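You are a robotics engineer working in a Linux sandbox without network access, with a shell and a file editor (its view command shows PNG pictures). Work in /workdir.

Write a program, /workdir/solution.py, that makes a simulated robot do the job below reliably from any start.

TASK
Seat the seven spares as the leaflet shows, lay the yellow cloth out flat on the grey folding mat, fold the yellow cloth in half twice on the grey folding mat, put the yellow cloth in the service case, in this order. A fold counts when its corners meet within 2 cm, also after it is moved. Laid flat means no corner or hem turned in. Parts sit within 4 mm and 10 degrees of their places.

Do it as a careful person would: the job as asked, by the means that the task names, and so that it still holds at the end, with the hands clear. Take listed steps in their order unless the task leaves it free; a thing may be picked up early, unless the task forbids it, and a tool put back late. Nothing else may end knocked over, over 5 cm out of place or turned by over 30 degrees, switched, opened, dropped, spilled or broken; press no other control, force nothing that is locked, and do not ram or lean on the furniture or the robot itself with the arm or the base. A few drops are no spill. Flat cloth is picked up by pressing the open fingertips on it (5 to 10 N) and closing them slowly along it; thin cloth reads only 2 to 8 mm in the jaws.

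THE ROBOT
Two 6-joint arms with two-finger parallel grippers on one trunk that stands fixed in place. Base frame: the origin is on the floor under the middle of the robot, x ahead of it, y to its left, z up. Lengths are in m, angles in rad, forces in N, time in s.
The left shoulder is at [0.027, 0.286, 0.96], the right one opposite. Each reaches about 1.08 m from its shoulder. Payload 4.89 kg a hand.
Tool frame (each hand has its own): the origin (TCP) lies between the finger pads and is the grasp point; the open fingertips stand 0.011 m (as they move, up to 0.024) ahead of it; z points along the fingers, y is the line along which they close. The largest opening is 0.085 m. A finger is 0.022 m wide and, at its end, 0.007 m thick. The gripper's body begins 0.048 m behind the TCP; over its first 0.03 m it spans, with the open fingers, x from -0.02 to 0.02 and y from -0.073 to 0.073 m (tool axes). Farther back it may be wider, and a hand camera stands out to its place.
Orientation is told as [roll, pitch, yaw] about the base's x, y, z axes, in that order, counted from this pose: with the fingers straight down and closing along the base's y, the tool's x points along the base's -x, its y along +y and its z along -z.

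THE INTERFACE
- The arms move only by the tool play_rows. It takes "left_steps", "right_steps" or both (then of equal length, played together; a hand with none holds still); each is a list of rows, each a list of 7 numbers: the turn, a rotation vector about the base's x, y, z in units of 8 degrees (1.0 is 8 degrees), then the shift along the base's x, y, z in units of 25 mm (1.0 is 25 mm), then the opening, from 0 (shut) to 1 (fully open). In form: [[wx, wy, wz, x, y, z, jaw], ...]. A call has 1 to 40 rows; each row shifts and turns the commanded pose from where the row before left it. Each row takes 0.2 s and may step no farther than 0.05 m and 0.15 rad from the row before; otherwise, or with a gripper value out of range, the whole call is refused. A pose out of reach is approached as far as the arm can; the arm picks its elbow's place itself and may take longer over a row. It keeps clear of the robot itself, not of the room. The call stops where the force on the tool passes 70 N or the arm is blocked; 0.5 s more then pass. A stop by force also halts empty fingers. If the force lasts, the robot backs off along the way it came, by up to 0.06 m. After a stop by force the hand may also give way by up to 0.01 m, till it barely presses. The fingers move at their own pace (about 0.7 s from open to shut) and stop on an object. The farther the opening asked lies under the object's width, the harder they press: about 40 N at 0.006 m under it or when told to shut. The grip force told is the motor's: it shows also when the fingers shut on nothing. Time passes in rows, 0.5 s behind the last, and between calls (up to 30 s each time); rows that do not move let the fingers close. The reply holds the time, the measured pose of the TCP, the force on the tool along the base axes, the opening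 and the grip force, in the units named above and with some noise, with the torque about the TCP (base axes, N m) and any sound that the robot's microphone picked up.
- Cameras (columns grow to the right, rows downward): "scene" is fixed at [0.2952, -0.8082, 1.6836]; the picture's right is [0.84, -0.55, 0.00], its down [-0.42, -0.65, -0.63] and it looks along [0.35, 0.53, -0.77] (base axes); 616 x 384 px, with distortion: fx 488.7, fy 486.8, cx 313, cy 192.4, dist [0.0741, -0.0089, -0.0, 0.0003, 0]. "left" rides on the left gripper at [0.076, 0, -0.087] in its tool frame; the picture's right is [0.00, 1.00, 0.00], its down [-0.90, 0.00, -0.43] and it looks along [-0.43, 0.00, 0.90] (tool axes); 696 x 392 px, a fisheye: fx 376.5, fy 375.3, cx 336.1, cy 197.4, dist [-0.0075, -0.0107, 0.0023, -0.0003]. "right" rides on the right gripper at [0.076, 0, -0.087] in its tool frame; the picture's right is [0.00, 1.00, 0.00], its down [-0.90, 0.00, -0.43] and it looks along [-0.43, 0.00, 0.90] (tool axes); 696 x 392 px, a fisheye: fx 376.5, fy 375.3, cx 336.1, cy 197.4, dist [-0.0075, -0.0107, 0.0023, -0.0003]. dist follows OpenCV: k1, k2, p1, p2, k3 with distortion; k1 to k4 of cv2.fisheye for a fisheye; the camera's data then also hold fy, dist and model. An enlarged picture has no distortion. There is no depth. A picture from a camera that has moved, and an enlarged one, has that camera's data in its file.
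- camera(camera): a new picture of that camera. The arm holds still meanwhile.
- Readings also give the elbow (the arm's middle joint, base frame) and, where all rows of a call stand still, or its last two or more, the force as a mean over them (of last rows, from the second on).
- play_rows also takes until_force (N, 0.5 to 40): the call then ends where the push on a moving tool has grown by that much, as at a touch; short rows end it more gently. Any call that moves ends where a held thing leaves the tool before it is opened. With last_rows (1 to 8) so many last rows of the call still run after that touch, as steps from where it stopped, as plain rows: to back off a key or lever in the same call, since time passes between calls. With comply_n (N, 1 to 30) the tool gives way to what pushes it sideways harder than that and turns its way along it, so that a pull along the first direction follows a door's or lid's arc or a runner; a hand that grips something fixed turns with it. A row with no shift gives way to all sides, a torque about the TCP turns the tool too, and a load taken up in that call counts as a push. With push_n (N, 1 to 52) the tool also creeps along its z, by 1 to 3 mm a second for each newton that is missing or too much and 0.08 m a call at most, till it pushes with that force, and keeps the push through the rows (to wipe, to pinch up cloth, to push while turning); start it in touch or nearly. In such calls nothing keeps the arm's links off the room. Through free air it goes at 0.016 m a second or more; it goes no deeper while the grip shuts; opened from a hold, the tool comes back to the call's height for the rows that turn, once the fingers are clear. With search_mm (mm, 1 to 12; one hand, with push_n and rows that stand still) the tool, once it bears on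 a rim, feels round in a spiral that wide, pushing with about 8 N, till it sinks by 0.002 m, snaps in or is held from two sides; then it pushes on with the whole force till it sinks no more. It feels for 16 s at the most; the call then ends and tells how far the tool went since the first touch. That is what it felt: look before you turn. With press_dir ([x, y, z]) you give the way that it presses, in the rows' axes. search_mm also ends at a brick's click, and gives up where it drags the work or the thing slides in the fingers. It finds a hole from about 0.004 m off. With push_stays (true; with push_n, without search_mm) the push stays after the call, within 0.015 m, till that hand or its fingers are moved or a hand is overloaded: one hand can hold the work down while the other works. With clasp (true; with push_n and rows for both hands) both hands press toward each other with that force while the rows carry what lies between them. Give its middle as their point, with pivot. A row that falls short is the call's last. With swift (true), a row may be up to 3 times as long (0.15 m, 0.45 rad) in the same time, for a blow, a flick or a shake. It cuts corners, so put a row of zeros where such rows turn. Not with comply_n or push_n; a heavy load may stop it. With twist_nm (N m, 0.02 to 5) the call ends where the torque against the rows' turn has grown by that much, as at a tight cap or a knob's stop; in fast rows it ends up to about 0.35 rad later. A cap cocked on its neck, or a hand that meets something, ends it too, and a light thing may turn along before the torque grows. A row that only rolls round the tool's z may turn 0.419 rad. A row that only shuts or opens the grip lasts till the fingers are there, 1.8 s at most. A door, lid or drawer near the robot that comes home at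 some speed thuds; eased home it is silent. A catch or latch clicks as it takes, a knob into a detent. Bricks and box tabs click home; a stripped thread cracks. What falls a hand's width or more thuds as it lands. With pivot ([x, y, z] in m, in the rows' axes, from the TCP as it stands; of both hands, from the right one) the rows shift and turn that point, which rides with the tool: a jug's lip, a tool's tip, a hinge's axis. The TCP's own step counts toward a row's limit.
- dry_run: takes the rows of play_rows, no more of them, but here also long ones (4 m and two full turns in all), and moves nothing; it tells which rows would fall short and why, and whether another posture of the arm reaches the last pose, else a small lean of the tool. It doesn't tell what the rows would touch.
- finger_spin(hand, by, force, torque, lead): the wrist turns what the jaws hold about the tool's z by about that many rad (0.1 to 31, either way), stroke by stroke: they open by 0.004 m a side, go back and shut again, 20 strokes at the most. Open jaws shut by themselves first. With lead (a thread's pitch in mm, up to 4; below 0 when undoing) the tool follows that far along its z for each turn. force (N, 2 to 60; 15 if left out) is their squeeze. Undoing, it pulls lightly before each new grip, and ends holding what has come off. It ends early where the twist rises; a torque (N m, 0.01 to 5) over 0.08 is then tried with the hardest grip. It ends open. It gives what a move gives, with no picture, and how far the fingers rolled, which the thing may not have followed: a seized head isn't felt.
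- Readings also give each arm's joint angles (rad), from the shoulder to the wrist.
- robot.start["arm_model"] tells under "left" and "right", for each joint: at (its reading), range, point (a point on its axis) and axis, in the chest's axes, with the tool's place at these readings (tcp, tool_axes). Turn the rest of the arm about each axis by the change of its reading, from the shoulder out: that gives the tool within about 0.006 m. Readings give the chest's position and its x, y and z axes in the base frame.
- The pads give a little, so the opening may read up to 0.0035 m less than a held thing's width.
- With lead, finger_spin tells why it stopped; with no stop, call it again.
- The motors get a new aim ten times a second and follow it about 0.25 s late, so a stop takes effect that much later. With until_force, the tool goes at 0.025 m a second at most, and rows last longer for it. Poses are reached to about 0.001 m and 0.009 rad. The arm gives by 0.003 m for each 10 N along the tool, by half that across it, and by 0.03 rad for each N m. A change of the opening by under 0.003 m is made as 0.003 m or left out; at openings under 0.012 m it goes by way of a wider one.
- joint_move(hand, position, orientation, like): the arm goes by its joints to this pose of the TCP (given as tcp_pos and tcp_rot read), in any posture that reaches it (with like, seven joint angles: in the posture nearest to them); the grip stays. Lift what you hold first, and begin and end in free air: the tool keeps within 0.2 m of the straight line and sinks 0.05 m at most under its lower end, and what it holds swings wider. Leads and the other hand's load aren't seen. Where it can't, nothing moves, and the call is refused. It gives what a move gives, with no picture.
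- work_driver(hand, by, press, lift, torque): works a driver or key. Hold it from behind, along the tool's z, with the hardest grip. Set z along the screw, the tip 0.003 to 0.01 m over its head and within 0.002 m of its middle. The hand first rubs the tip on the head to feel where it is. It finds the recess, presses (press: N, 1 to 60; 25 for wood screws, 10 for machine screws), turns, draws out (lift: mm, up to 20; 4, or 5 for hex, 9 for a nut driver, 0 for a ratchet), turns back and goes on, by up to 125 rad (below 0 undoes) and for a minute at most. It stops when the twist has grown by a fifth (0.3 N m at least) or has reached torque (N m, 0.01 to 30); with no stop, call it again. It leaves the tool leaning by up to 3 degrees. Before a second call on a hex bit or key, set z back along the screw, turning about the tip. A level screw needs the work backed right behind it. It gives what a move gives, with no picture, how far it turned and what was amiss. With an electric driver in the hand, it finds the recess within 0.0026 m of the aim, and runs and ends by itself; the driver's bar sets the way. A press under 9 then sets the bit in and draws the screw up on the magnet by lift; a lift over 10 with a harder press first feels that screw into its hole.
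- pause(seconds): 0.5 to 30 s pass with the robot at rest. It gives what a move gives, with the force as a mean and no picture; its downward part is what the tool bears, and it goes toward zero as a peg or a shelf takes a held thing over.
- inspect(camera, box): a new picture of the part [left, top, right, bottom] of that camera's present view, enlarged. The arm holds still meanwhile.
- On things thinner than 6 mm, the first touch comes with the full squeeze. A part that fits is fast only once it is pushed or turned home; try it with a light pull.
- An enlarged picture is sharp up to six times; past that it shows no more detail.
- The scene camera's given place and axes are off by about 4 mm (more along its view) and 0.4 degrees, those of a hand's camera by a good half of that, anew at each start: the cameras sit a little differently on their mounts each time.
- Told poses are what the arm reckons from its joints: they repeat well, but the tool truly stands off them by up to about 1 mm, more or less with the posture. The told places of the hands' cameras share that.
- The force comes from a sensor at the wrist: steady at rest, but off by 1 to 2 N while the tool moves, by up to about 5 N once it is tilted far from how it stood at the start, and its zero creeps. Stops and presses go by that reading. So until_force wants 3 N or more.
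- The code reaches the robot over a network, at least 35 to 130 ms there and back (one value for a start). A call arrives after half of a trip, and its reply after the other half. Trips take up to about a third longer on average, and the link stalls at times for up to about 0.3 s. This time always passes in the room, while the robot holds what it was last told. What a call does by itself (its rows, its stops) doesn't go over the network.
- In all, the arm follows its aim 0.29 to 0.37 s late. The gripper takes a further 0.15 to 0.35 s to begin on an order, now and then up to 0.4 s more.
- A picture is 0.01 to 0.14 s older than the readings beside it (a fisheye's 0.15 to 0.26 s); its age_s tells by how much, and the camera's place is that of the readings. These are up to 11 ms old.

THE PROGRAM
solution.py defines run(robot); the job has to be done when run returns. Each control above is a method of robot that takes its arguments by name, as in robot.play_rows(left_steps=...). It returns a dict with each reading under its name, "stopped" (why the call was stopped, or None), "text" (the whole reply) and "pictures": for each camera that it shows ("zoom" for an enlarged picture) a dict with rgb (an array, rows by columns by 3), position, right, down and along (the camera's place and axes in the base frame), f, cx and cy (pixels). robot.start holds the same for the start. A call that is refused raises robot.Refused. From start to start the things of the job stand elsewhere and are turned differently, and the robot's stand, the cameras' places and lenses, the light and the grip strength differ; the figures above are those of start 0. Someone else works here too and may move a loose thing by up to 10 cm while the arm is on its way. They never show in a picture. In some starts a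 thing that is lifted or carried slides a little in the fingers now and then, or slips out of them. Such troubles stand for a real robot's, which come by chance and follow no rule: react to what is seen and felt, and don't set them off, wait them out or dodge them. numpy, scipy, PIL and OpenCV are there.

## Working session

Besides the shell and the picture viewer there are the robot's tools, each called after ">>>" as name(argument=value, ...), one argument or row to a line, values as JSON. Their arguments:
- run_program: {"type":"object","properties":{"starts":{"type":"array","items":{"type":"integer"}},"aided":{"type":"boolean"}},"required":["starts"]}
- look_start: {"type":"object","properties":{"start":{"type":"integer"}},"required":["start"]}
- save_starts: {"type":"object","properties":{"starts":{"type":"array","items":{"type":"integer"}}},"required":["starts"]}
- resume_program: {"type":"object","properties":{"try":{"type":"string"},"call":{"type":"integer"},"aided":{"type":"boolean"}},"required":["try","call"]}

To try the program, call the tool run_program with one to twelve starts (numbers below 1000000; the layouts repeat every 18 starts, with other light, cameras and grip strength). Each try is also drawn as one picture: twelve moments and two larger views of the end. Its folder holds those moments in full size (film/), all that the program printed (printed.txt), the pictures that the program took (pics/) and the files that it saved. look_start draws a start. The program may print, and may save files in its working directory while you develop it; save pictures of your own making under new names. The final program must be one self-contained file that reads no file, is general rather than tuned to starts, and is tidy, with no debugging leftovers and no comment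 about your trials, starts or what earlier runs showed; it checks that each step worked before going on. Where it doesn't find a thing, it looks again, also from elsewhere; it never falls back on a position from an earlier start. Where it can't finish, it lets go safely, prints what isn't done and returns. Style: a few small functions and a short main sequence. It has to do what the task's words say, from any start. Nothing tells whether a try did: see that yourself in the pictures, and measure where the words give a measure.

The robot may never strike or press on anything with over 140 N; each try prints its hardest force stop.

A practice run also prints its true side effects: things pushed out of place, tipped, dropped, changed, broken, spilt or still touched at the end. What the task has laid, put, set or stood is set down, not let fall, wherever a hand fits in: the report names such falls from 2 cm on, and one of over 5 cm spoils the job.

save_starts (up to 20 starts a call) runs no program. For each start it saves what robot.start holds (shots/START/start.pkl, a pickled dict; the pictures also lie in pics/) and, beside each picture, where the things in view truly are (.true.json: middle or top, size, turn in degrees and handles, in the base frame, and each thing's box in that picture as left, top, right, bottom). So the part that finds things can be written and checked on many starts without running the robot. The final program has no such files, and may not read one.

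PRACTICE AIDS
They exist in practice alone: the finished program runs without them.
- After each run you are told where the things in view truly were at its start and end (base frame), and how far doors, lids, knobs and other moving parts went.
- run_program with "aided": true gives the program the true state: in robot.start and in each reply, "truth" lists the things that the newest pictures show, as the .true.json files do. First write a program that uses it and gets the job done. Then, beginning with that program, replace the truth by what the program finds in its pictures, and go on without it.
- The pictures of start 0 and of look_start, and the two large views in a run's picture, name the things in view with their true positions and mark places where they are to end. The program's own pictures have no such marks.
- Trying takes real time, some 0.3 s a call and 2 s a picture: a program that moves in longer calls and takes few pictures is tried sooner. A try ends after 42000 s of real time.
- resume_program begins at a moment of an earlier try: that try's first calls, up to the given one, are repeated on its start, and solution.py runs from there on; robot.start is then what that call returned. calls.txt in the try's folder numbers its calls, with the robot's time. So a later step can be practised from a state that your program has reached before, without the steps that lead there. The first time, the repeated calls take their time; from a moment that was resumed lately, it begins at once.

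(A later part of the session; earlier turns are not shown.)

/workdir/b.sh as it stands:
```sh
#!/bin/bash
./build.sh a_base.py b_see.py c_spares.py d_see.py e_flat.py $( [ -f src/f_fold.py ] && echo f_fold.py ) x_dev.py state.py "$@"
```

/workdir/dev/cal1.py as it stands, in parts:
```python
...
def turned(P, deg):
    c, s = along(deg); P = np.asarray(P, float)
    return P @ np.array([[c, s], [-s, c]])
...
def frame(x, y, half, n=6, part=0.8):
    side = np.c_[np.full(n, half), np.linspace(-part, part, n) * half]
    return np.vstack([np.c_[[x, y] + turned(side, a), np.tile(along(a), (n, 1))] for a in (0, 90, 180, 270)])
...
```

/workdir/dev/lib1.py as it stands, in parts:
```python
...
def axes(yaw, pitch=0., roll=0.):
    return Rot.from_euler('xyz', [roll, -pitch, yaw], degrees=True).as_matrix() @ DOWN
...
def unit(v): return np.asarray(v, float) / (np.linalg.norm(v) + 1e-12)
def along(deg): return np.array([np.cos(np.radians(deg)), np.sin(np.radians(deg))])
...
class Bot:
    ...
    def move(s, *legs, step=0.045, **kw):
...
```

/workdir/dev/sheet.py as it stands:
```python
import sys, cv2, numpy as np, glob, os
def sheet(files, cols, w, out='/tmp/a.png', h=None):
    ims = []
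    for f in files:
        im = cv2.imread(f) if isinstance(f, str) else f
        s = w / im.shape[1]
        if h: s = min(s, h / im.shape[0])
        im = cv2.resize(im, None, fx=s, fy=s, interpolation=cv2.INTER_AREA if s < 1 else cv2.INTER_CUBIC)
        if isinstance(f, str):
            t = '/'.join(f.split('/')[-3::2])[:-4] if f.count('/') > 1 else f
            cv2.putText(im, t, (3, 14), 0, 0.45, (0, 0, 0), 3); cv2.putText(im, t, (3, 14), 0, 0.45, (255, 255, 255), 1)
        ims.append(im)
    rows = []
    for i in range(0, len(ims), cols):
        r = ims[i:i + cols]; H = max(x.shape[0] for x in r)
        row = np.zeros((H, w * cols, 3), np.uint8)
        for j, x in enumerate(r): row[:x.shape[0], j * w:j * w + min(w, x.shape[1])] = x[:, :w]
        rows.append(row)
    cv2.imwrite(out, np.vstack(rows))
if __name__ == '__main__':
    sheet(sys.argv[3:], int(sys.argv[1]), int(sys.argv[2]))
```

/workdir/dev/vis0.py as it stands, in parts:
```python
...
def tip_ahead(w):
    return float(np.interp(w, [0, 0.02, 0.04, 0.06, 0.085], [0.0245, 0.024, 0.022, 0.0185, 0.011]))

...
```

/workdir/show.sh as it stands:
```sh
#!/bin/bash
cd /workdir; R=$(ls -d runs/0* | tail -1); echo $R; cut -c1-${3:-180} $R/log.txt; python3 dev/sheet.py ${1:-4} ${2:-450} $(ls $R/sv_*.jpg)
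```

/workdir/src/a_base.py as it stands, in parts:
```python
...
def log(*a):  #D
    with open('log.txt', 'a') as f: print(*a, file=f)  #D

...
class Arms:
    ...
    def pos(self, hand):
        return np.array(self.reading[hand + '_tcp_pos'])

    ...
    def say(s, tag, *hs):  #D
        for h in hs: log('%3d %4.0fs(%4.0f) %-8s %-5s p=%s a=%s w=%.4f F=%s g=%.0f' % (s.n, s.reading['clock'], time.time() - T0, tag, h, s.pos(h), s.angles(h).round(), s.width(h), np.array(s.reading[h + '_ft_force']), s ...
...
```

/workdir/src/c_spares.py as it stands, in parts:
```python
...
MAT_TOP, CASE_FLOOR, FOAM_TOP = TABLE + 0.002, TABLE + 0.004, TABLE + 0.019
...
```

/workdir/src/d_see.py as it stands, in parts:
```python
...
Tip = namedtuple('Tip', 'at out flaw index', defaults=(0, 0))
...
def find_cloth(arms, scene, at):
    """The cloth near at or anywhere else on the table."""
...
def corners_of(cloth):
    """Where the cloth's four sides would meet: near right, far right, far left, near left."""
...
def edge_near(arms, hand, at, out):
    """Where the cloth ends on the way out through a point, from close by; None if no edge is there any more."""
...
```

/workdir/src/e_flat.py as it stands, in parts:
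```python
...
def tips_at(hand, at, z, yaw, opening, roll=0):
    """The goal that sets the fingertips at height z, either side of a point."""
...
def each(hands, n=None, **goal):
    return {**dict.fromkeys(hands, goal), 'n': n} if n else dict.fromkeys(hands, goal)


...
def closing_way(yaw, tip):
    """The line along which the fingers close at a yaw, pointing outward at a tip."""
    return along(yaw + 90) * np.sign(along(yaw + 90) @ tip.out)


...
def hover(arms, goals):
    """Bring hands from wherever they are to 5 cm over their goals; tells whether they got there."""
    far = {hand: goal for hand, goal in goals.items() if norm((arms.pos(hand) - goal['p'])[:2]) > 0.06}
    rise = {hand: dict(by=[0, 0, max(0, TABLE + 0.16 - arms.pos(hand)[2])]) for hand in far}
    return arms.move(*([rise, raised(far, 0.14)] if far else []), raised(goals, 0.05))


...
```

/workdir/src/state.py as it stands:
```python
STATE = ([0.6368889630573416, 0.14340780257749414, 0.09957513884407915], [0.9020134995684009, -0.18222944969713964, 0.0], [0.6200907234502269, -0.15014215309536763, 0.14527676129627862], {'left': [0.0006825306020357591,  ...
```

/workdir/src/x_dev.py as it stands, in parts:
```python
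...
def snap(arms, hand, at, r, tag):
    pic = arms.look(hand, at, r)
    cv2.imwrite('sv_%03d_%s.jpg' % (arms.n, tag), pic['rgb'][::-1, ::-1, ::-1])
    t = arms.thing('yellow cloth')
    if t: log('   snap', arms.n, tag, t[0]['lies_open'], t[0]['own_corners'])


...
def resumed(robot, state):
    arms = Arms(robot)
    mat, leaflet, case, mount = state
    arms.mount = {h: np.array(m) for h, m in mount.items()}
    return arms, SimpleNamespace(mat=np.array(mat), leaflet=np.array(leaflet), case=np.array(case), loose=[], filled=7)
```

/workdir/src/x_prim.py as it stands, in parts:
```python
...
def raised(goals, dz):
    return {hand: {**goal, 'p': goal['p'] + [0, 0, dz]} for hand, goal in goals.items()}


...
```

>>> resume_program(
  try="044_start2",
  call=227,
  aided=true,
)

```text
start 2: the program ran to its end; ended at 522 s after 50 calls; force stops 0; side effects: none; picture: runs/050_start2/film.png
truly, at the start (base frame, m): oil bottle middle [0.721, -0.407, 0.782], turned 119.0 degrees; grease pot middle [0.813, -0.306, 0.762], turned 61.0 degrees; filter cartridge middle [0.666, -0.454, 0.764], turned -89.0 degrees; spare relay middle [0.462, -0.425, 0.762], turned 104.0 degrees; shock absorber middle [0.487, -0.337, 0.77], turned 34.0 degrees; suction cup middle [0.615, -0.368, 0.761], turned 58.0 degrees; suction cup middle [0.552, -0.362, 0.761], turned -19.0 degrees; yellow cloth middle [0.602, 0.429, 0.756], its own corners [[0.614, 0.514, 0.741], [0.58, 0.437, 0.741], [0.576, 0.295, 0.743], [0.517, 0.454, 0.744]], 29% lying open; grey folding mat top [0.638, 0.143, 0.742], turned -90.0 degrees; case top [0.561, -0.15, 0.744], turned -90.0 degrees; service case middle [0.62, -0.15, 0.752], turned -90.0 degrees
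truly, at the end (base frame, m): oil bottle middle [0.721, -0.407, 0.782], turned 119.0 degrees; grease pot middle [0.813, -0.306, 0.762], turned 61.0 degrees; filter cartridge middle [0.666, -0.454, 0.764], turned -89.0 degrees; spare relay middle [0.462, -0.425, 0.762], turned 104.0 degrees; shock absorber middle [0.487, -0.337, 0.77], turned 34.0 degrees; suction cup middle [0.615, -0.368, 0.761], turned 58.0 degrees; suction cup middle [0.552, -0.362, 0.761], turned -19.0 degrees; yellow cloth middle [0.587, 0.162, 0.75], its own corners [[0.647, 0.28, 0.743], [0.649, 0.267, 0.758], [0.635, 0.193, 0.747], [0.649, 0.025, 0.754]], 39% lying open; grey folding mat top [0.638, 0.143, 0.742], turned -90.0 degrees; case top [0.561, -0.15, 0.744], turned -90.0 degrees; service case middle [0.62, -0.15, 0.752], turned -90.0 degrees
```

```bash
cd /workdir; ./show.sh 5 360
```

```text
runs/050_start2
   cloth 5 left area 1.01 0.97 [[0.477, 0.282, 0.744], [0.752, 0.278, 0.749], [0.749, 0.006, 0.752], [0.474, 0.014, 0.743]]
  9  456s(1074) gathered left  p=[0.6118 0.2331 0.7846] a=[-90.  -0.   0.] w=0.0020 F=[ 0.5 -0.9  0.7] g=37
  9  456s(1074) gathered right p=[0.6118 0.0591 0.7845] a=[90. -0.  0.] w=0.0020 F=[-0.4 -0.2  0.2] g=38
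   cloth 16 left area 0.52 0.5 [[0.646, 0.279, 0.746], [0.647, 0.275, 0.758], [0.644, 0.003, 0.755], [0.646, 0.01, 0.752]]
   flaws [([0.648, 0.094], -2, 13)] sides [0.1368 0.2794 0.1419 0.2739] diag [0.312 0.307]
   GAPS [13, 8, 272, 269, 276, 265] z [ 3. 15. 12.  9.] 0.5
FOLD1 16
   edge left [-0.2]
 21  491s(1141) shut     left  p=[0.5976 0.0311 0.768 ] a=[-182.    0.   -4.] w=0.0024 F=[ 1.6 -3.9  6.8] g=38
 22  493s(1146) pinch    left  p=[0.5969 0.0325 0.7845] a=[-182.    0.   -4.] w=0.0024 F=[ 1.2 -0.5  0. ] g=38
   snap 25 p0 0.47 [[0.647, 0.28, 0.743], [0.648, 0.267, 0.758], [0.613, 0.024, 0.789], [0.645, 0.017, 0.75]]
 25  495s(1155) stage    left  p=[0.5973 0.0399 0.797 ] a=[-182.   -0.   -0.] w=0.0024 F=[ 0.8 -0.8  0.9] g=38
   snap 28 p1 0.45 [[0.647, 0.28, 0.743], [0.648, 0.267, 0.759], [0.61, 0.069, 0.827], [0.646, 0.016, 0.75]]
 28  497s(1165) stage    left  p=[0.5982 0.0808 0.8363] a=[-182.    0.    0.] w=0.0024 F=[ 1.5 -1.1  0.6] g=38
   snap 31 p2 0.38 [[0.647, 0.28, 0.743], [0.648, 0.267, 0.759], [0.614, 0.136, 0.861], [0.646, 0.016, 0.752]]
 31  500s(1177) stage    left  p=[0.6014 0.1484 0.8675] a=[-182.   -0.   15.] w=0.0024 F=[ 2.2 -1.4  0.2] g=38
  SHORT 32 left [   0.6021    0.1797    0.8643 -181.8467   -0.       45.        0.    ] [0.6013 0.1522 0.8671] [-181.4091   -0.1146   18.9649] ['left hand out of reach, approached 
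   snap 34 p3 0.37 [[0.647, 0.28, 0.743], [0.648, 0.267, 0.759], [0.615, 0.139, 0.862], [0.649, 0.023, 0.751]]
 34  502s(1185) stage    left  p=[0.6012 0.1521 0.8671] a=[-181.   -0.   19.] w=0.0024 F=[ 2.3 -1.9  0.1] g=38
  SHORT 35 left [   0.6036    0.2204    0.8243 -181.8467   -0.       45.        0.    ] [0.6018 0.1531 0.8651] [-180.8934   -0.       19.9962] ['left hand out of reach, approached 
   snap 37 p4 0.37 [[0.647, 0.28, 0.743], [0.648, 0.267, 0.759], [0.616, 0.14, 0.86], [0.649, 0.023, 0.752]]
 37  504s(1192) stage    left  p=[0.6018 0.153  0.8652] a=[-181.   -0.   20.] w=0.0024 F=[ 1.6 -1.2  1.4] g=38
  SHORT 38 left [   0.605     0.2611    0.7843 -181.8467   -0.       45.        0.    ] [0.6017 0.1565 0.861 ] [-180.0913   -0.2865   21.0276] ['left hand out of reach, approached 
   snap 40 p5 0.37 [[0.647, 0.28, 0.743], [0.648, 0.267, 0.759], [0.617, 0.144, 0.856], [0.65, 0.025, 0.752]]
 40  506s(1200) stage    left  p=[0.6017 0.1565 0.861 ] a=[-180.   -0.   21.] w=0.0024 F=[ 1.8 -0.8  1.6] g=38
  SHORT 41 left [   0.6061    0.2953    0.8325 -181.8467   -0.       45.        0.04  ] [0.6015 0.158  0.8591] [-179.6223   -0.       21.3713] ['left hand out of reach, approached 
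   snap 43 offl 0.39 [[0.647, 0.28, 0.743], [0.648, 0.267, 0.759], [0.635, 0.193, 0.747], [0.649, 0.025, 0.754]]
 46  518s(1221) ironed   left  p=[0.604  0.2424 0.7667] a=[-182.   -0.   -3.] w=0.0483 F=[ 0.5 -0.8  5.6] g=1
  SHORT 48 left [0.4877 0.2134 1.14   0.     0.     0.     0.085 ] [0.6036 0.2426 0.8363] [-181.0653    0.2292   -2.9794] ['left hand out of reach, approached as far as the arm can
   cloth 50 left area 0.43 0.39 [[0.647, 0.28, 0.743], [0.649, 0.267, 0.758], [0.635, 0.193, 0.747], [0.649, 0.025, 0.754]]
   flaws [] sides [0.1979 0.5588 0.4273 0.0087] diag [0.419 0.191]
   GAPS [20, 169, 76, 255, 88, 242] z [ 0. 15.  4. 11.] 0.39
FOLD2 50
```

View /tmp/a.png

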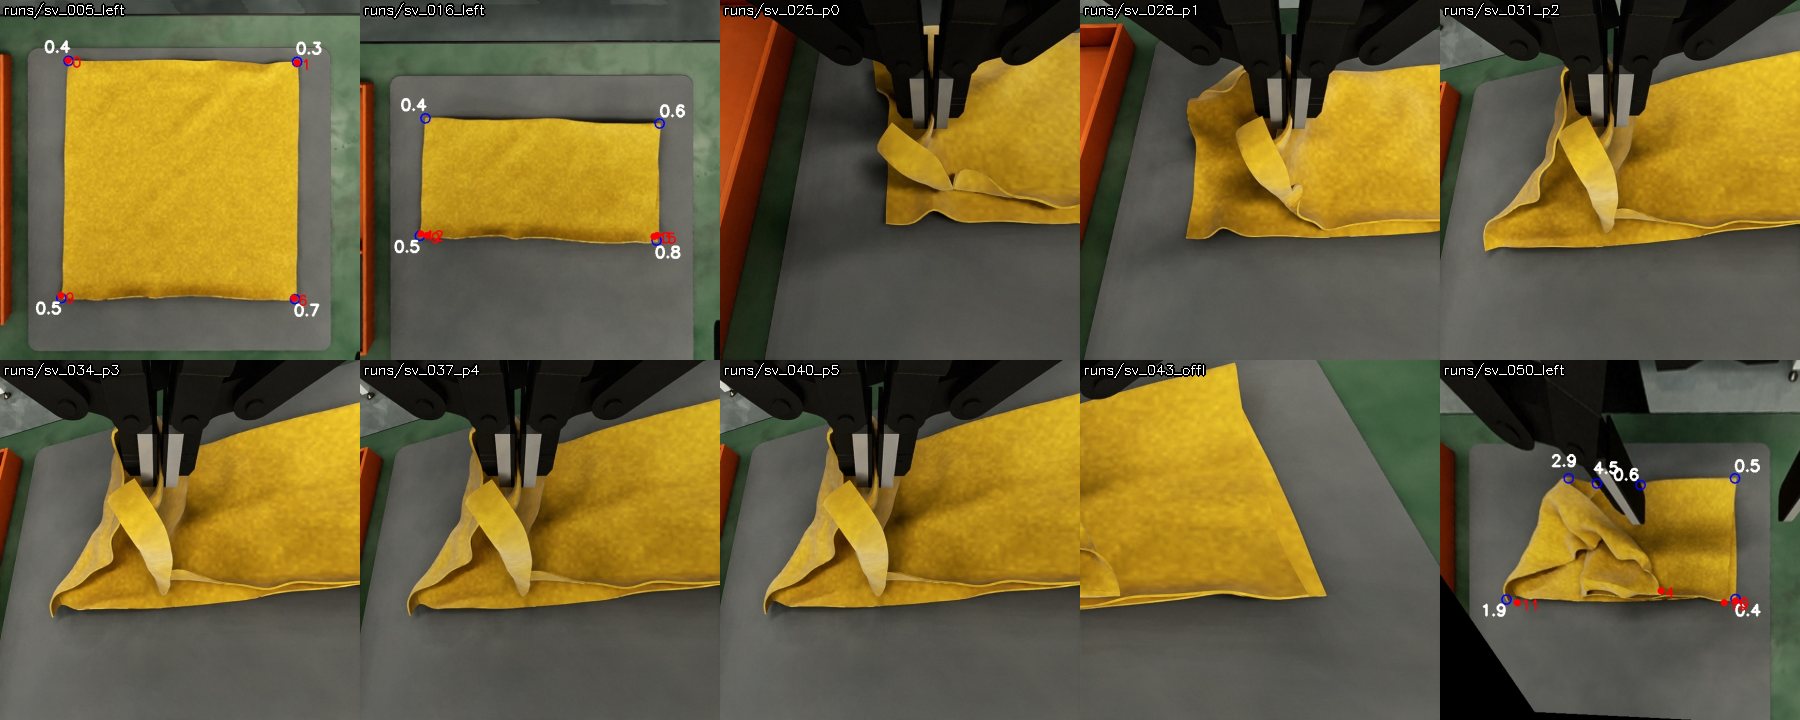

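```bash
cd /workdir; cat > src/m_w5.py <<'E'
def plough(arms, hand, tip, yaw, bite, drop, force, steady, tag):
    out = closing_way(yaw, tip); first = bite + 0.003
    def goal(at, opening):
        roll = np.degrees(drop / ((first if steady else opening) + 0.007))
        return {hand: tips_at(hand, at + out * (opening / 2 - bite), MAT_TOP + 0.003, yaw, opening, -roll * along(yaw + 90) @ out)}
    hover(arms, goal(tip.at, first))
    at = edge_near(arms, hand, tip.at, out)
    at = tip.at if at is None else at
    arms.move(raised(goal(at, first), 0.025), raised(goal(at, first), 0.008, step=0.01), raised(goal(at, first), 0.001, n=3))
    arms.move(each([hand], 4), *[{**goal(at, o), 'n': 1} for o in np.linspace(first, 0.014, 6)[1:]], each([hand], 2), push_n=force)
    arms.say('half', hand)
    snap(arms, hand, arms.pos(hand) - [0, 0, 0.015], 0.035, tag + 'a')
    arms.move(each([hand], w=0), push_n=force)
    arms.move(each([hand], 2, by=[0, 0, 0.02]), each([hand], 2))
    arms.say(tag, hand)
    snap(arms, hand, arms.pos(hand) - [0, 0, 0.025], 0.035, tag + 'b')
    arms.move(each([hand], 2, by=[0, 0, -0.016]), each([hand], 4, w=0.06, by=[*0.022 * out, 0]), each([hand], 2), each([hand], 3, by=[0, 0, 0.05]))


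def run(robot):
    arms, scene = resumed(robot, STATE)
    cloth = find_cloth(arms, scene, scene.mat[:2] - [0.07, 0])
    nr, fr, fl, nl = corners_of(cloth)
    V = dict(A=(0.037, 0.0033, 7, True), B=(0.037, 0.003, 7, False), C=(0.037, 0.0022, 15, False), D=(0.055, 0.003, 7, False), E=(0.028, 0.003, 10, False))
    for a, b, part, yaw, v in [(fr, nr, 0.5, 0, 'B'), (nl, fl, 0.5, 0, 'C'), (fl, fr, 0.25, -90, 'A'), (fl, fr, 0.5, -90, 'D'), (fl, fr, 0.75, -90, 'E'),
                               (fr, nr, 0.75, 0, 'D'), (nl, fl, 0.25, 0, 'A')]:
        plough(arms, 'left', Tip(a + part * (b - a), turned(unit(b - a), 90)), yaw, *V[v], v)
    find_cloth(arms, scene, scene.mat[:2] - [0.07, 0])
E
./b.sh x_w.py m_w5.py; sed -n '241,244p' runs/050_start2/calls.txt
```

```text
1452 solution.py
241 477.0 s play_rows
242 478.0 s pause
243 478.1 s inspect
244 485.2 s play_rows
```

>>> resume_program(
  try="050_start2",
  call=243,
  aided=true,
)

```text
start 2: the program ran to its end; ended at 626 s after 92 calls; force stops 0; side effects: none; picture: runs/051_start2/film.png
truly, at the start (base frame, m): oil bottle middle [0.721, -0.407, 0.782], turned 119.0 degrees; grease pot middle [0.813, -0.306, 0.762], turned 61.0 degrees; filter cartridge middle [0.666, -0.454, 0.764], turned -89.0 degrees; spare relay middle [0.462, -0.425, 0.762], turned 104.0 degrees; shock absorber middle [0.487, -0.337, 0.77], turned 34.0 degrees; suction cup middle [0.615, -0.368, 0.761], turned 58.0 degrees; suction cup middle [0.552, -0.362, 0.761], turned -19.0 degrees; yellow cloth middle [0.602, 0.429, 0.756], its own corners [[0.614, 0.514, 0.741], [0.58, 0.437, 0.741], [0.576, 0.295, 0.743], [0.517, 0.454, 0.744]], 29% lying open; grey folding mat top [0.638, 0.143, 0.742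], turned -90.0 degrees; case top [0.561, -0.15, 0.744], turned -90.0 degrees; service case middle [0.62, -0.15, 0.752], turned -90.0 degrees
truly, at the end (base frame, m): oil bottle middle [0.721, -0.407, 0.782], turned 119.0 degrees; grease pot middle [0.813, -0.306, 0.762], turned 61.0 degrees; filter cartridge middle [0.666, -0.454, 0.764], turned -89.0 degrees; spare relay middle [0.462, -0.425, 0.762], turned 104.0 degrees; shock absorber middle [0.487, -0.337, 0.77], turned 34.0 degrees; suction cup middle [0.615, -0.368, 0.761], turned 58.0 degrees; suction cup middle [0.552, -0.362, 0.761], turned -19.0 degrees; yellow cloth middle [0.58, 0.153, 0.748], its own corners [[0.647, 0.275, 0.743], [0.636, 0.283, 0.754], [0.648, 0.022, 0.749], [0.638, 0.052, 0.748]], 44% lying open; grey folding mat top [0.638, 0.143, 0.742], turned -90.0 degrees; case top [0.561, -0.15, 0.744], turned -90.0 degrees; service case middle [0.62, -0.15, 0.752], turned -90.0 degrees
```

```bash
cd /workdir; ./show.sh 6 300 130 | grep -v snap
```

```text
runs/051_start2
   cloth 5 left area 0.52 0.5 [[0.646, 0.279, 0.746], [0.647, 0.275, 0.758], [0.644, 0.003, 0.755], [0.646, 0.01, 0.752]]
   edge left [0.2]
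 10  490s( 108) half     left  p=[0.577  0.0296 0.7676] a=[-0. -0.  8.] w=0.0136 F=[-1.8 -5.3  7.2] g=1
 14  498s( 137) B        left  p=[0.5765 0.0315 0.7848] a=[-0.  0.  9.] w=0.0024 F=[ 1.  -0.5  0.4] g=38
   edge left [0.2]
 22  511s( 168) half     left  p=[0.5865 0.2559 0.7671] a=[ 1.  0. -5.] w=0.0139 F=[ 2.5  8.5 13.4] g=4
 26  518s( 203) C        left  p=[0.5847 0.2536 0.7817] a=[ 0. -0. -6.] w=0.0024 F=[ 1.8 -0.8  0.5] g=38
   edge left [-9.]
 34  532s( 234) half     left  p=[0.6165 0.2112 0.7672] a=[-90.   0.  -4.] w=0.0133 F=[ 4.6 -1.   5.1] g=1
 38  541s( 274) A        left  p=[0.6154 0.2109 0.7849] a=[-90.   0.  -4.] w=0.0037 F=[ 1.5 -1.1  0.7] g=4
   edge left [-5.4]
 46  553s( 308) half     left  p=[0.6026 0.141  0.7677] a=[-90.  -0.  -8.] w=0.0143 F=[6.7 1.  7.2] g=2
 50  561s( 351) D        left  p=[0.6002 0.1412 0.7842] a=[-90.  -0.  -8.] w=0.0031 F=[ 0.9  0.1 -0.4] g=37
   edge left [-0.2]
 58  573s( 379) half     left  p=[0.6324 0.0714 0.7676] a=[-90.   0.  -7.] w=0.0136 F=[ 8.3 -0.8  8.4] g=2
 62  582s( 422) E        left  p=[0.6294 0.0716 0.7826] a=[-89.  -0.  -8.] w=0.0024 F=[ 1.1 -0.2  0.5] g=38
   edge left [-9.4]
 70  596s( 449) half     left  p=[0.542  0.0579 0.7675] a=[0. 0. 8.] w=0.0136 F=[ 0.3 -6.4  6.6] g=3
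 74  601s( 467) D        left  p=[0.5418 0.0596 0.7857] a=[0. 0. 8.] w=0.0037 F=[ 1.  -0.8 -0.1] g=38
   edge left [6.6]
 82  614s( 495) half     left  p=[0.5491 0.2591 0.767 ] a=[-0.  0. -4.] w=0.0139 F=[1.4 2.9 7.6] g=3
 86  618s( 514) A        left  p=[0.5487 0.2585 0.785 ] a=[-0.  0. -4.] w=0.0099 F=[ 1.7 -0.4  0.7] g=33
   cloth 92 left area 0.45 0.44 [[0.647, 0.275, 0.743], [0.636, 0.283, 0.754], [0.648, 0.022, 0.749], [0.638, 0.052, 0.748]]
```

View /tmp/a.png

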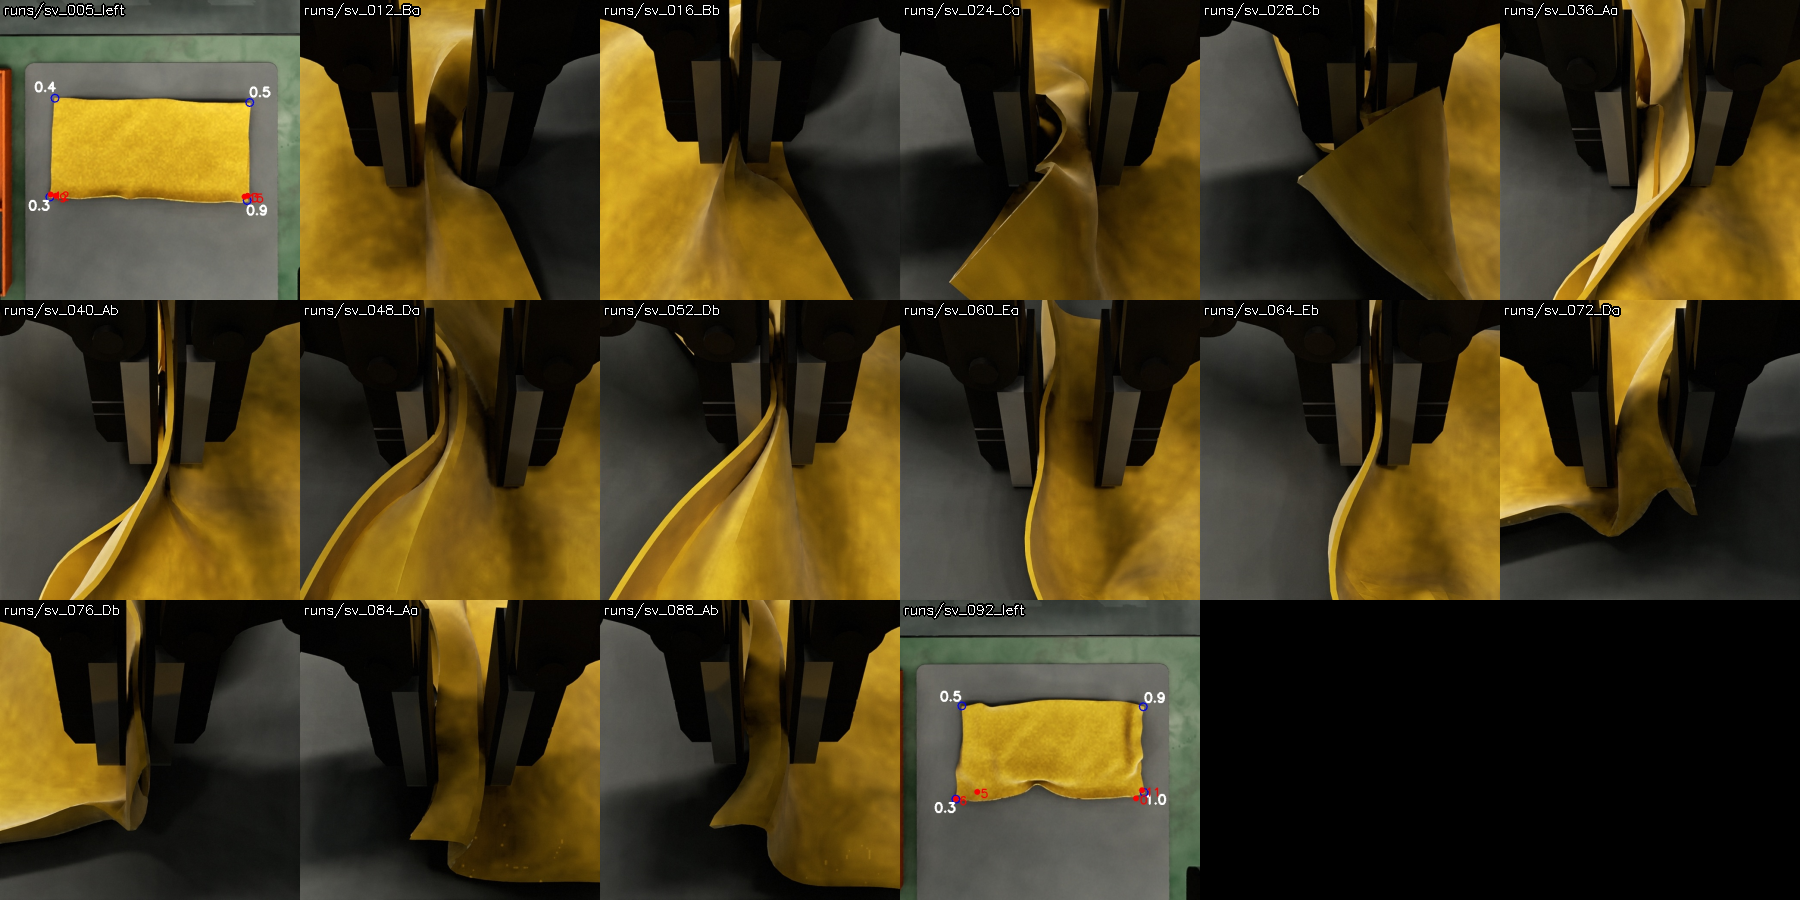

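```bash
cd /workdir; python3 - <<'E'
s=open('src/m_w5.py').read()
s=s.replace("""    arms.move(each([hand], 4), *[{""","""    def ft():
        r = [arms.robot.pause(seconds=0.5) for _ in range(2)]; arms.n += 2
        return np.mean([[x[hand + '_mean force'], x[hand + '_wrist_torque']] for x in r], 0)
    arms.move(each([hand], 3, by=[0, 0, 0.006])); free = ft()
    arms.move(each([hand], 2, by=[0, 0, -0.006]))
    arms.move(each([hand], 6), push_n=force, push_stays=True); f, t = ft() - free
    lever = (np.array([-t[1], t[0]]) - 0.021 * f[:2]) / f[2]
    log(tag, 'force', f, 'outer share %.2f' % (0.5 + lever @ out / (first + 0.007)))
    arms.move(each([hand], 2), *[{""")
s=s.replace("V = dict(A=(0.037, 0.0033, 7, True), B=(0.037, 0.003, 7, False), C=(0.037, 0.0022, 15, False), D=(0.055, 0.003, 7, False), E=(0.028, 0.003, 10, False))",
"V = dict(A=(0.05, 0.0015, 10, False), B=(0.05, 0.002, 10, False), C=(0.05, 0.0025, 10, False), D=(0.05, 0.001, 10, False), E=(0.05, 0.002, 10, True))")
s=s.replace("(fr, nr, 0.5, 0, 'B'), (nl, fl, 0.5, 0, 'C'), (fl, fr, 0.25, -90, 'A'), (fl, fr, 0.5, -90, 'D'), (fl, fr, 0.75, -90, 'E'),\n                               (fr, nr, 0.75, 0, 'D'), (nl, fl, 0.25, 0, 'A')",
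"(fr, nr, 0.5, 0, 'B'), (nl, fl, 0.5, 0, 'A'), (fl, fr, 0.5, -90, 'D'), (fl, fr, 0.28, -90, 'C'), (fl, fr, 0.72, -90, 'E')")
s=s.replace("each([hand], 2, by=[0, 0, 0.02]), each([hand], 2))","each([hand], 3, by=[0, 0, 0.03]), each([hand], 2))").replace("by=[0, 0, -0.016]","by=[0, 0, -0.024]").replace("[0, 0, 0.025], 0.035","[0, 0, 0.035], 0.05")
open('src/m_w5.py','w').write(s)
E
./b.sh x_w.py m_w5.py
```

```text
1459 solution.py
```

>>> resume_program(
  try="050_start2",
  call=243,
  aided=true,
)

```text
start 2: the program ran to its end; ended at 623 s after 103 calls; force stops 0; side effects: none; picture: runs/052_start2/film.png
truly, at the start (base frame, m): oil bottle middle [0.721, -0.407, 0.782], turned 119.0 degrees; grease pot middle [0.813, -0.306, 0.762], turned 61.0 degrees; filter cartridge middle [0.666, -0.454, 0.764], turned -89.0 degrees; spare relay middle [0.462, -0.425, 0.762], turned 104.0 degrees; shock absorber middle [0.487, -0.337, 0.77], turned 34.0 degrees; suction cup middle [0.615, -0.368, 0.761], turned 58.0 degrees; suction cup middle [0.552, -0.362, 0.761], turned -19.0 degrees; yellow cloth middle [0.602, 0.429, 0.756], its own corners [[0.614, 0.514, 0.741], [0.58, 0.437, 0.741], [0.576, 0.295, 0.743], [0.517, 0.454, 0.744]], 29% lying open; grey folding mat top [0.638, 0.143, 0.742], turned -90.0 degrees; case top [0.561, -0.15, 0.744], turned -90.0 degrees; service case middle [0.62, -0.15, 0.752], turned -90.0 degrees
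truly, at the end (base frame, m): oil bottle middle [0.721, -0.407, 0.782], turned 119.0 degrees; grease pot middle [0.813, -0.306, 0.762], turned 61.0 degrees; filter cartridge middle [0.666, -0.454, 0.764], turned -89.0 degrees; spare relay middle [0.462, -0.425, 0.762], turned 104.0 degrees; shock absorber middle [0.487, -0.337, 0.77], turned 34.0 degrees; suction cup middle [0.615, -0.368, 0.761], turned 58.0 degrees; suction cup middle [0.552, -0.362, 0.761], turned -19.0 degrees; yellow cloth middle [0.584, 0.14, 0.75], its own corners [[0.654, 0.237, 0.745], [0.651, 0.248, 0.75], [0.653, 0.024, 0.751], [0.642, 0.053, 0.745]], 40% lying open; grey folding mat top [0.638, 0.143, 0.742], turned -90.0 degrees; case top [0.561, -0.15, 0.744], turned -90.0 degrees; service case middle [0.62, -0.15, 0.752], turned -90.0 degrees
```

```bash
cd /workdir; ./show.sh 6 300 130 | grep -v snap
```

```text
runs/052_start2
   cloth 5 left area 0.52 0.5 [[0.646, 0.279, 0.746], [0.647, 0.275, 0.758], [0.644, 0.003, 0.755], [0.646, 0.01, 0.752]]
   edge left [-0.2]
B force [-4.85   0.275  8.285] outer share 0.72
 17  498s(  46) half     left  p=[0.5762 0.043  0.7672] a=[0. 0. 5.] w=0.0143 F=[ 0.4 -6.9  8.7] g=1
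 21  503s(  78) B        left  p=[0.5757 0.0456 0.793 ] a=[-0. -0.  6.] w=0.0031 F=[ 1.5 -0.1 -0.4] g=38
   edge left [0.6]
A force [-1.585  1.12  10.51 ] outer share 0.26
 36  524s( 125) half     left  p=[0.5853 0.2412 0.7671] a=[-0. -0. -4.] w=0.0153 F=[-3.1  4.4 13.7] g=7
 40  530s( 158) A        left  p=[0.5844 0.2401 0.7927] a=[ 0.  0. -4.] w=0.0044 F=[ 1.9 -0.3  0.4] g=38
   edge left [-3.]
D force [-0.51   0.875  8.885] outer share 0.11
 55  553s( 205) half     left  p=[0.607  0.1412 0.7676] a=[-90.   0.  -2.] w=0.0143 F=[ 5.6 -1.5  8.3] g=2
 59  558s( 224) D        left  p=[0.6039 0.1413 0.7926] a=[-90.  -0.  -3.] w=0.0027 F=[ 1.  -0.5 -0.3] g=38
   edge left [-2.6]
C force [-0.245 -0.45   9.65 ] outer share 0.35
 74  578s( 270) half     left  p=[0.6115 0.203  0.7671] a=[-90.  -0.  -7.] w=0.0129 F=[ 6.  -0.7  9.8] g=3
 78  584s( 293) C        left  p=[0.6089 0.2031 0.7935] a=[-90.  -0.  -7.] w=0.0031 F=[ 1.5 -0.7 -0.2] g=38
   edge left [-1.8]
E force [-0.23   4.145  9.92 ] outer share 0.21
 93  605s( 333) half     left  p=[0.6018 0.0794 0.7676] a=[-90.  -0.  -2.] w=0.0139 F=[-2.4 -0.9 12.6] g=3
 97  614s( 364) E        left  p=[0.6021 0.0802 0.7946] a=[-90.  -0.  -2.] w=0.0037 F=[ 0.7 -0.4 -0.3] g=38
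   cloth 103 left area 0.43 0.4 [[0.654, 0.237, 0.745], [0.651, 0.248, 0.75], [0.653, 0.024, 0.751], [0.642, 0.053, 0.745]]
```

View /tmp/a.png

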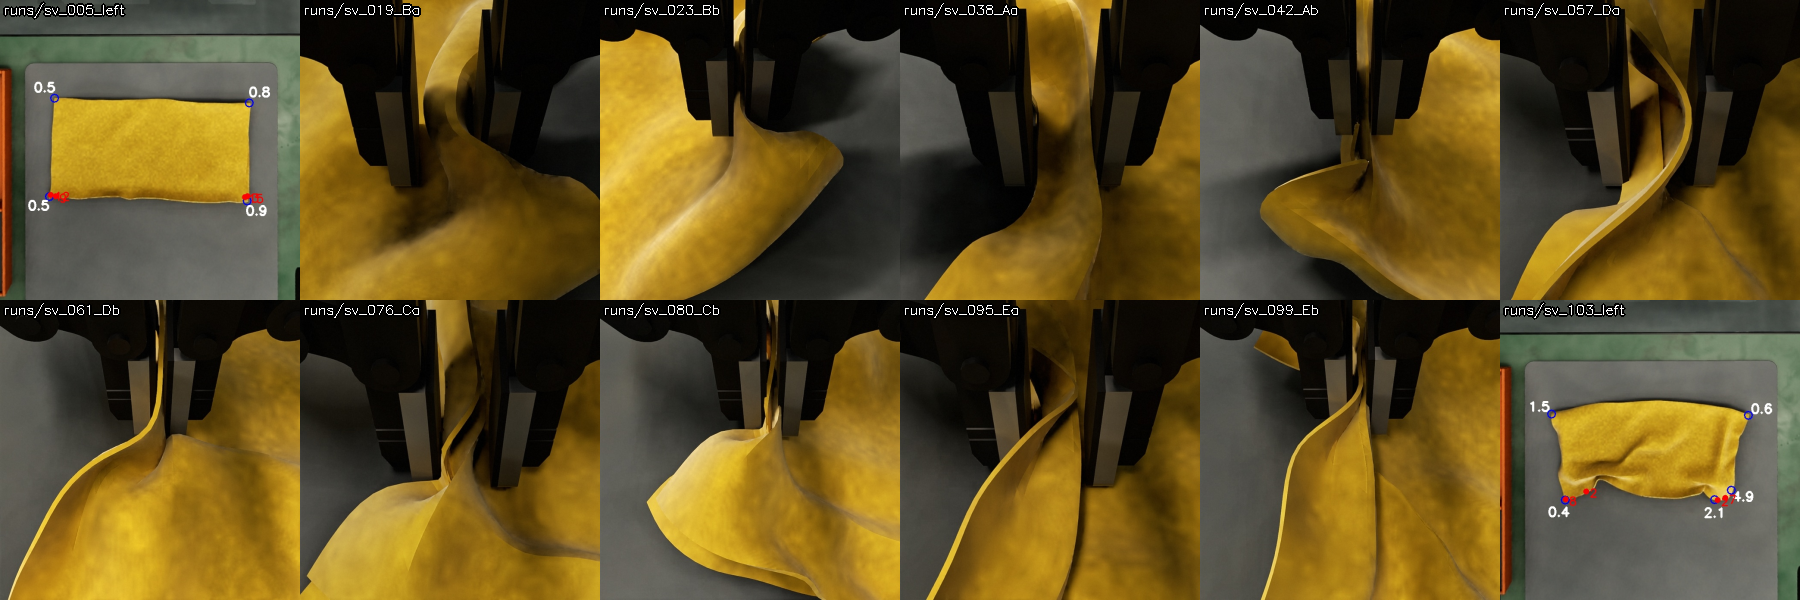

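```bash
cd /workdir; cat > src/m_w6.py <<'E'
def scoop(arms, hand, tip, yaw, bite, squeeze, lift, tag):
    out = closing_way(yaw, tip); first = bite + 0.004; side = along(yaw + 90) @ out
    def goal(at, opening, rise, dz=0):
        tilt = np.degrees(np.arcsin(rise / (opening + 0.003))); frame = axes(yaw, 0, tilt * side)
        pin = np.r_[at - bite * out, MAT_TOP + 0.002 + dz + 0.007 * np.sin(np.radians(max(tilt, 0)))]
        return {hand: dict(p=pin + side * frame[:, 1] * opening / 2 - frame[:, 2] * tip_ahead(opening), yaw=yaw, tilt=(0, tilt * side), w=opening)}
    hover(arms, goal(tip.at, first, -0.0018))
    at = edge_near(arms, hand, tip.at, out)
    at = tip.at if at is None else at
    arms.move(goal(at, first, -0.0018, 0.025), {**goal(at, first, -0.0018, 0.008), 'step': 0.01}, {**goal(at, first, -0.0018, 0.001), 'n': 3})
    o = bite - squeeze
    arms.move(each([hand], 4), {**goal(at, o, -0.0018, 0.001), 'n': 3}, each([hand], 3), {**goal(at, o, lift, 0.001), 'n': 5}, each([hand], 2), push_n=8)
    arms.say('half', hand)
    snap(arms, hand, arms.pos(hand) - [0, 0, 0.015], 0.035, tag + 'a')
    arms.move({**goal(at, 0.014, 0.002, 0.001), 'n': 5}, each([hand], w=0), push_n=5)
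    arms.move(each([hand], 3, by=[0, 0, 0.03]), each([hand], 2))
    arms.say(tag, hand)
    snap(arms, hand, arms.pos(hand) - [0, 0, 0.035], 0.05, tag + 'b')
    arms.move(each([hand], 2, by=[0, 0, -0.024]), each([hand], 4, w=0.06, by=[*0.022 * out, 0]), each([hand], 2), each([hand], 3, by=[0, 0, 0.05]))


def run(robot):
    arms, scene = resumed(robot, STATE)
    cloth = find_cloth(arms, scene, scene.mat[:2] - [0.07, 0])
    nr, fr, fl, nl = corners_of(cloth)
    V = dict(A=(0.030, 0.006, 0.010), B=(0.037, 0.007, 0.013), C=(0.048, 0.007, 0.018))
    for a, b, part, yaw, v in [(fr, nr, 0.5, 0, 'A'), (nl, fl, 0.5, 0, 'B'), (fl, fr, 0.5, -90, 'C'), (fl, fr, 0.25, -90, 'A'), (fl, fr, 0.75, -90, 'B')]:
        scoop(arms, 'left', Tip(a + part * (b - a), turned(unit(b - a), 90)), yaw, *V[v], v)
    find_cloth(arms, scene, scene.mat[:2] - [0.07, 0])
E
./b.sh x_w.py m_w6.py
```

```text
1453 solution.py
```

>>> resume_program(
  try="050_start2",
  call=243,
  aided=true,
)

```text
start 2: the program ran to its end; ended at 583 s after 68 calls; force stops 0; side effects: none; picture: runs/053_start2/film.png
truly, at the start (base frame, m): oil bottle middle [0.721, -0.407, 0.782], turned 119.0 degrees; grease pot middle [0.813, -0.306, 0.762], turned 61.0 degrees; filter cartridge middle [0.666, -0.454, 0.764], turned -89.0 degrees; spare relay middle [0.462, -0.425, 0.762], turned 104.0 degrees; shock absorber middle [0.487, -0.337, 0.77], turned 34.0 degrees; suction cup middle [0.615, -0.368, 0.761], turned 58.0 degrees; suction cup middle [0.552, -0.362, 0.761], turned -19.0 degrees; yellow cloth middle [0.602, 0.429, 0.756], its own corners [[0.614, 0.514, 0.741], [0.58, 0.437, 0.741], [0.576, 0.295, 0.743], [0.517, 0.454, 0.744]], 29% lying open; grey folding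 mat top [0.638, 0.143, 0.742], turned -90.0 degrees; case top [0.561, -0.15, 0.744], turned -90.0 degrees; service case middle [0.62, -0.15, 0.752], turned -90.0 degrees
truly, at the end (base frame, m): oil bottle middle [0.721, -0.407, 0.782], turned 119.0 degrees; grease pot middle [0.813, -0.306, 0.762], turned 61.0 degrees; filter cartridge middle [0.666, -0.454, 0.764], turned -89.0 degrees; spare relay middle [0.462, -0.425, 0.762], turned 104.0 degrees; shock absorber middle [0.487, -0.337, 0.77], turned 34.0 degrees; suction cup middle [0.615, -0.368, 0.761], turned 58.0 degrees; suction cup middle [0.552, -0.362, 0.761], turned -19.0 degrees; yellow cloth middle [0.593, 0.143, 0.746], its own corners [[0.647, 0.28, 0.743], [0.661, 0.277, 0.751], [0.672, 0.009, 0.75], [0.644, 0.006, 0.745]], 50% lying open; grey folding mat top [0.638, 0.143, 0.742], turned -90.0 degrees; case top [0.561, -0.15, 0.744], turned -90.0 degrees; service case middle [0.62, -0.15, 0.752], turned -90.0 degrees
```

```bash
cd /workdir; ./show.sh 6 300 130 | grep -v snap
```

```text
runs/053_start2
   cloth 5 left area 0.52 0.5 [[0.646, 0.279, 0.746], [0.647, 0.275, 0.758], [0.644, 0.003, 0.755], [0.646, 0.01, 0.752]]
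   edge left [-0.2]
 10  491s(  23) half     left  p=[0.5761 0.0328 0.7694] a=[  0.   0. -22.] w=0.0245 F=[2.2 2.9 8.1] g=2
 14  496s(  40) A        left  p=[0.5747 0.0291 0.7979] a=[-0. -0. -7.] w=0.0027 F=[ 2.2 -0.1  0. ] g=38
   edge left [0.2]
 22  510s(  66) half     left  p=[0.5858 0.2477 0.7705] a=[ 0.  1. 23.] w=0.0286 F=[-0.4 -3.9  8.3] g=1
 26  516s(  79) B        left  p=[0.5832 0.2488 0.7969] a=[ 0. -0.  7.] w=0.0024 F=[ 1.5 -1.5  0.5] g=38
   edge left [-3.]
 34  532s( 104) half     left  p=[0.6088 0.1415 0.7673] a=[-90.   0.  23.] w=0.0422 F=[-0.8 -0.6  5.7] g=1
  STOPPED 38 stopped in row 3 (left hand): the held thing left the tool; the commanded pose is now the measured one
 38  536s( 116) C        left  p=[0.6042 0.1419 0.7933] a=[-90.  -0.   7.] w=0.0000 F=[ 1.4 -0.2 -0.7] g=31
   edge left [13.8]
 46  550s( 143) half     left  p=[0.6384 0.2113 0.7721] a=[-90.   0.  21.] w=0.0245 F=[-3.1 -0.7 11.8] g=1
 50  555s( 157) A        left  p=[0.6398 0.2114 0.7989] a=[-90.  -0.   7.] w=0.0020 F=[ 1.4 -0.8  0.1] g=38
   edge left [17.8]
 58  569s( 185) half     left  p=[0.632  0.0711 0.7697] a=[-90.  -0.  23.] w=0.0313 F=[-2.2 -0.9  8. ] g=1
 62  574s( 201) B        left  p=[0.6327 0.0725 0.7975] a=[-90.  -0.   7.] w=0.0000 F=[ 1.7 -0.2  0.1] g=31
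   cloth 68 left area 0.52 0.5 [[0.647, 0.28, 0.743], [0.661, 0.277, 0.751], [0.672, 0.009, 0.75], [0.644, 0.006, 0.745]]
```

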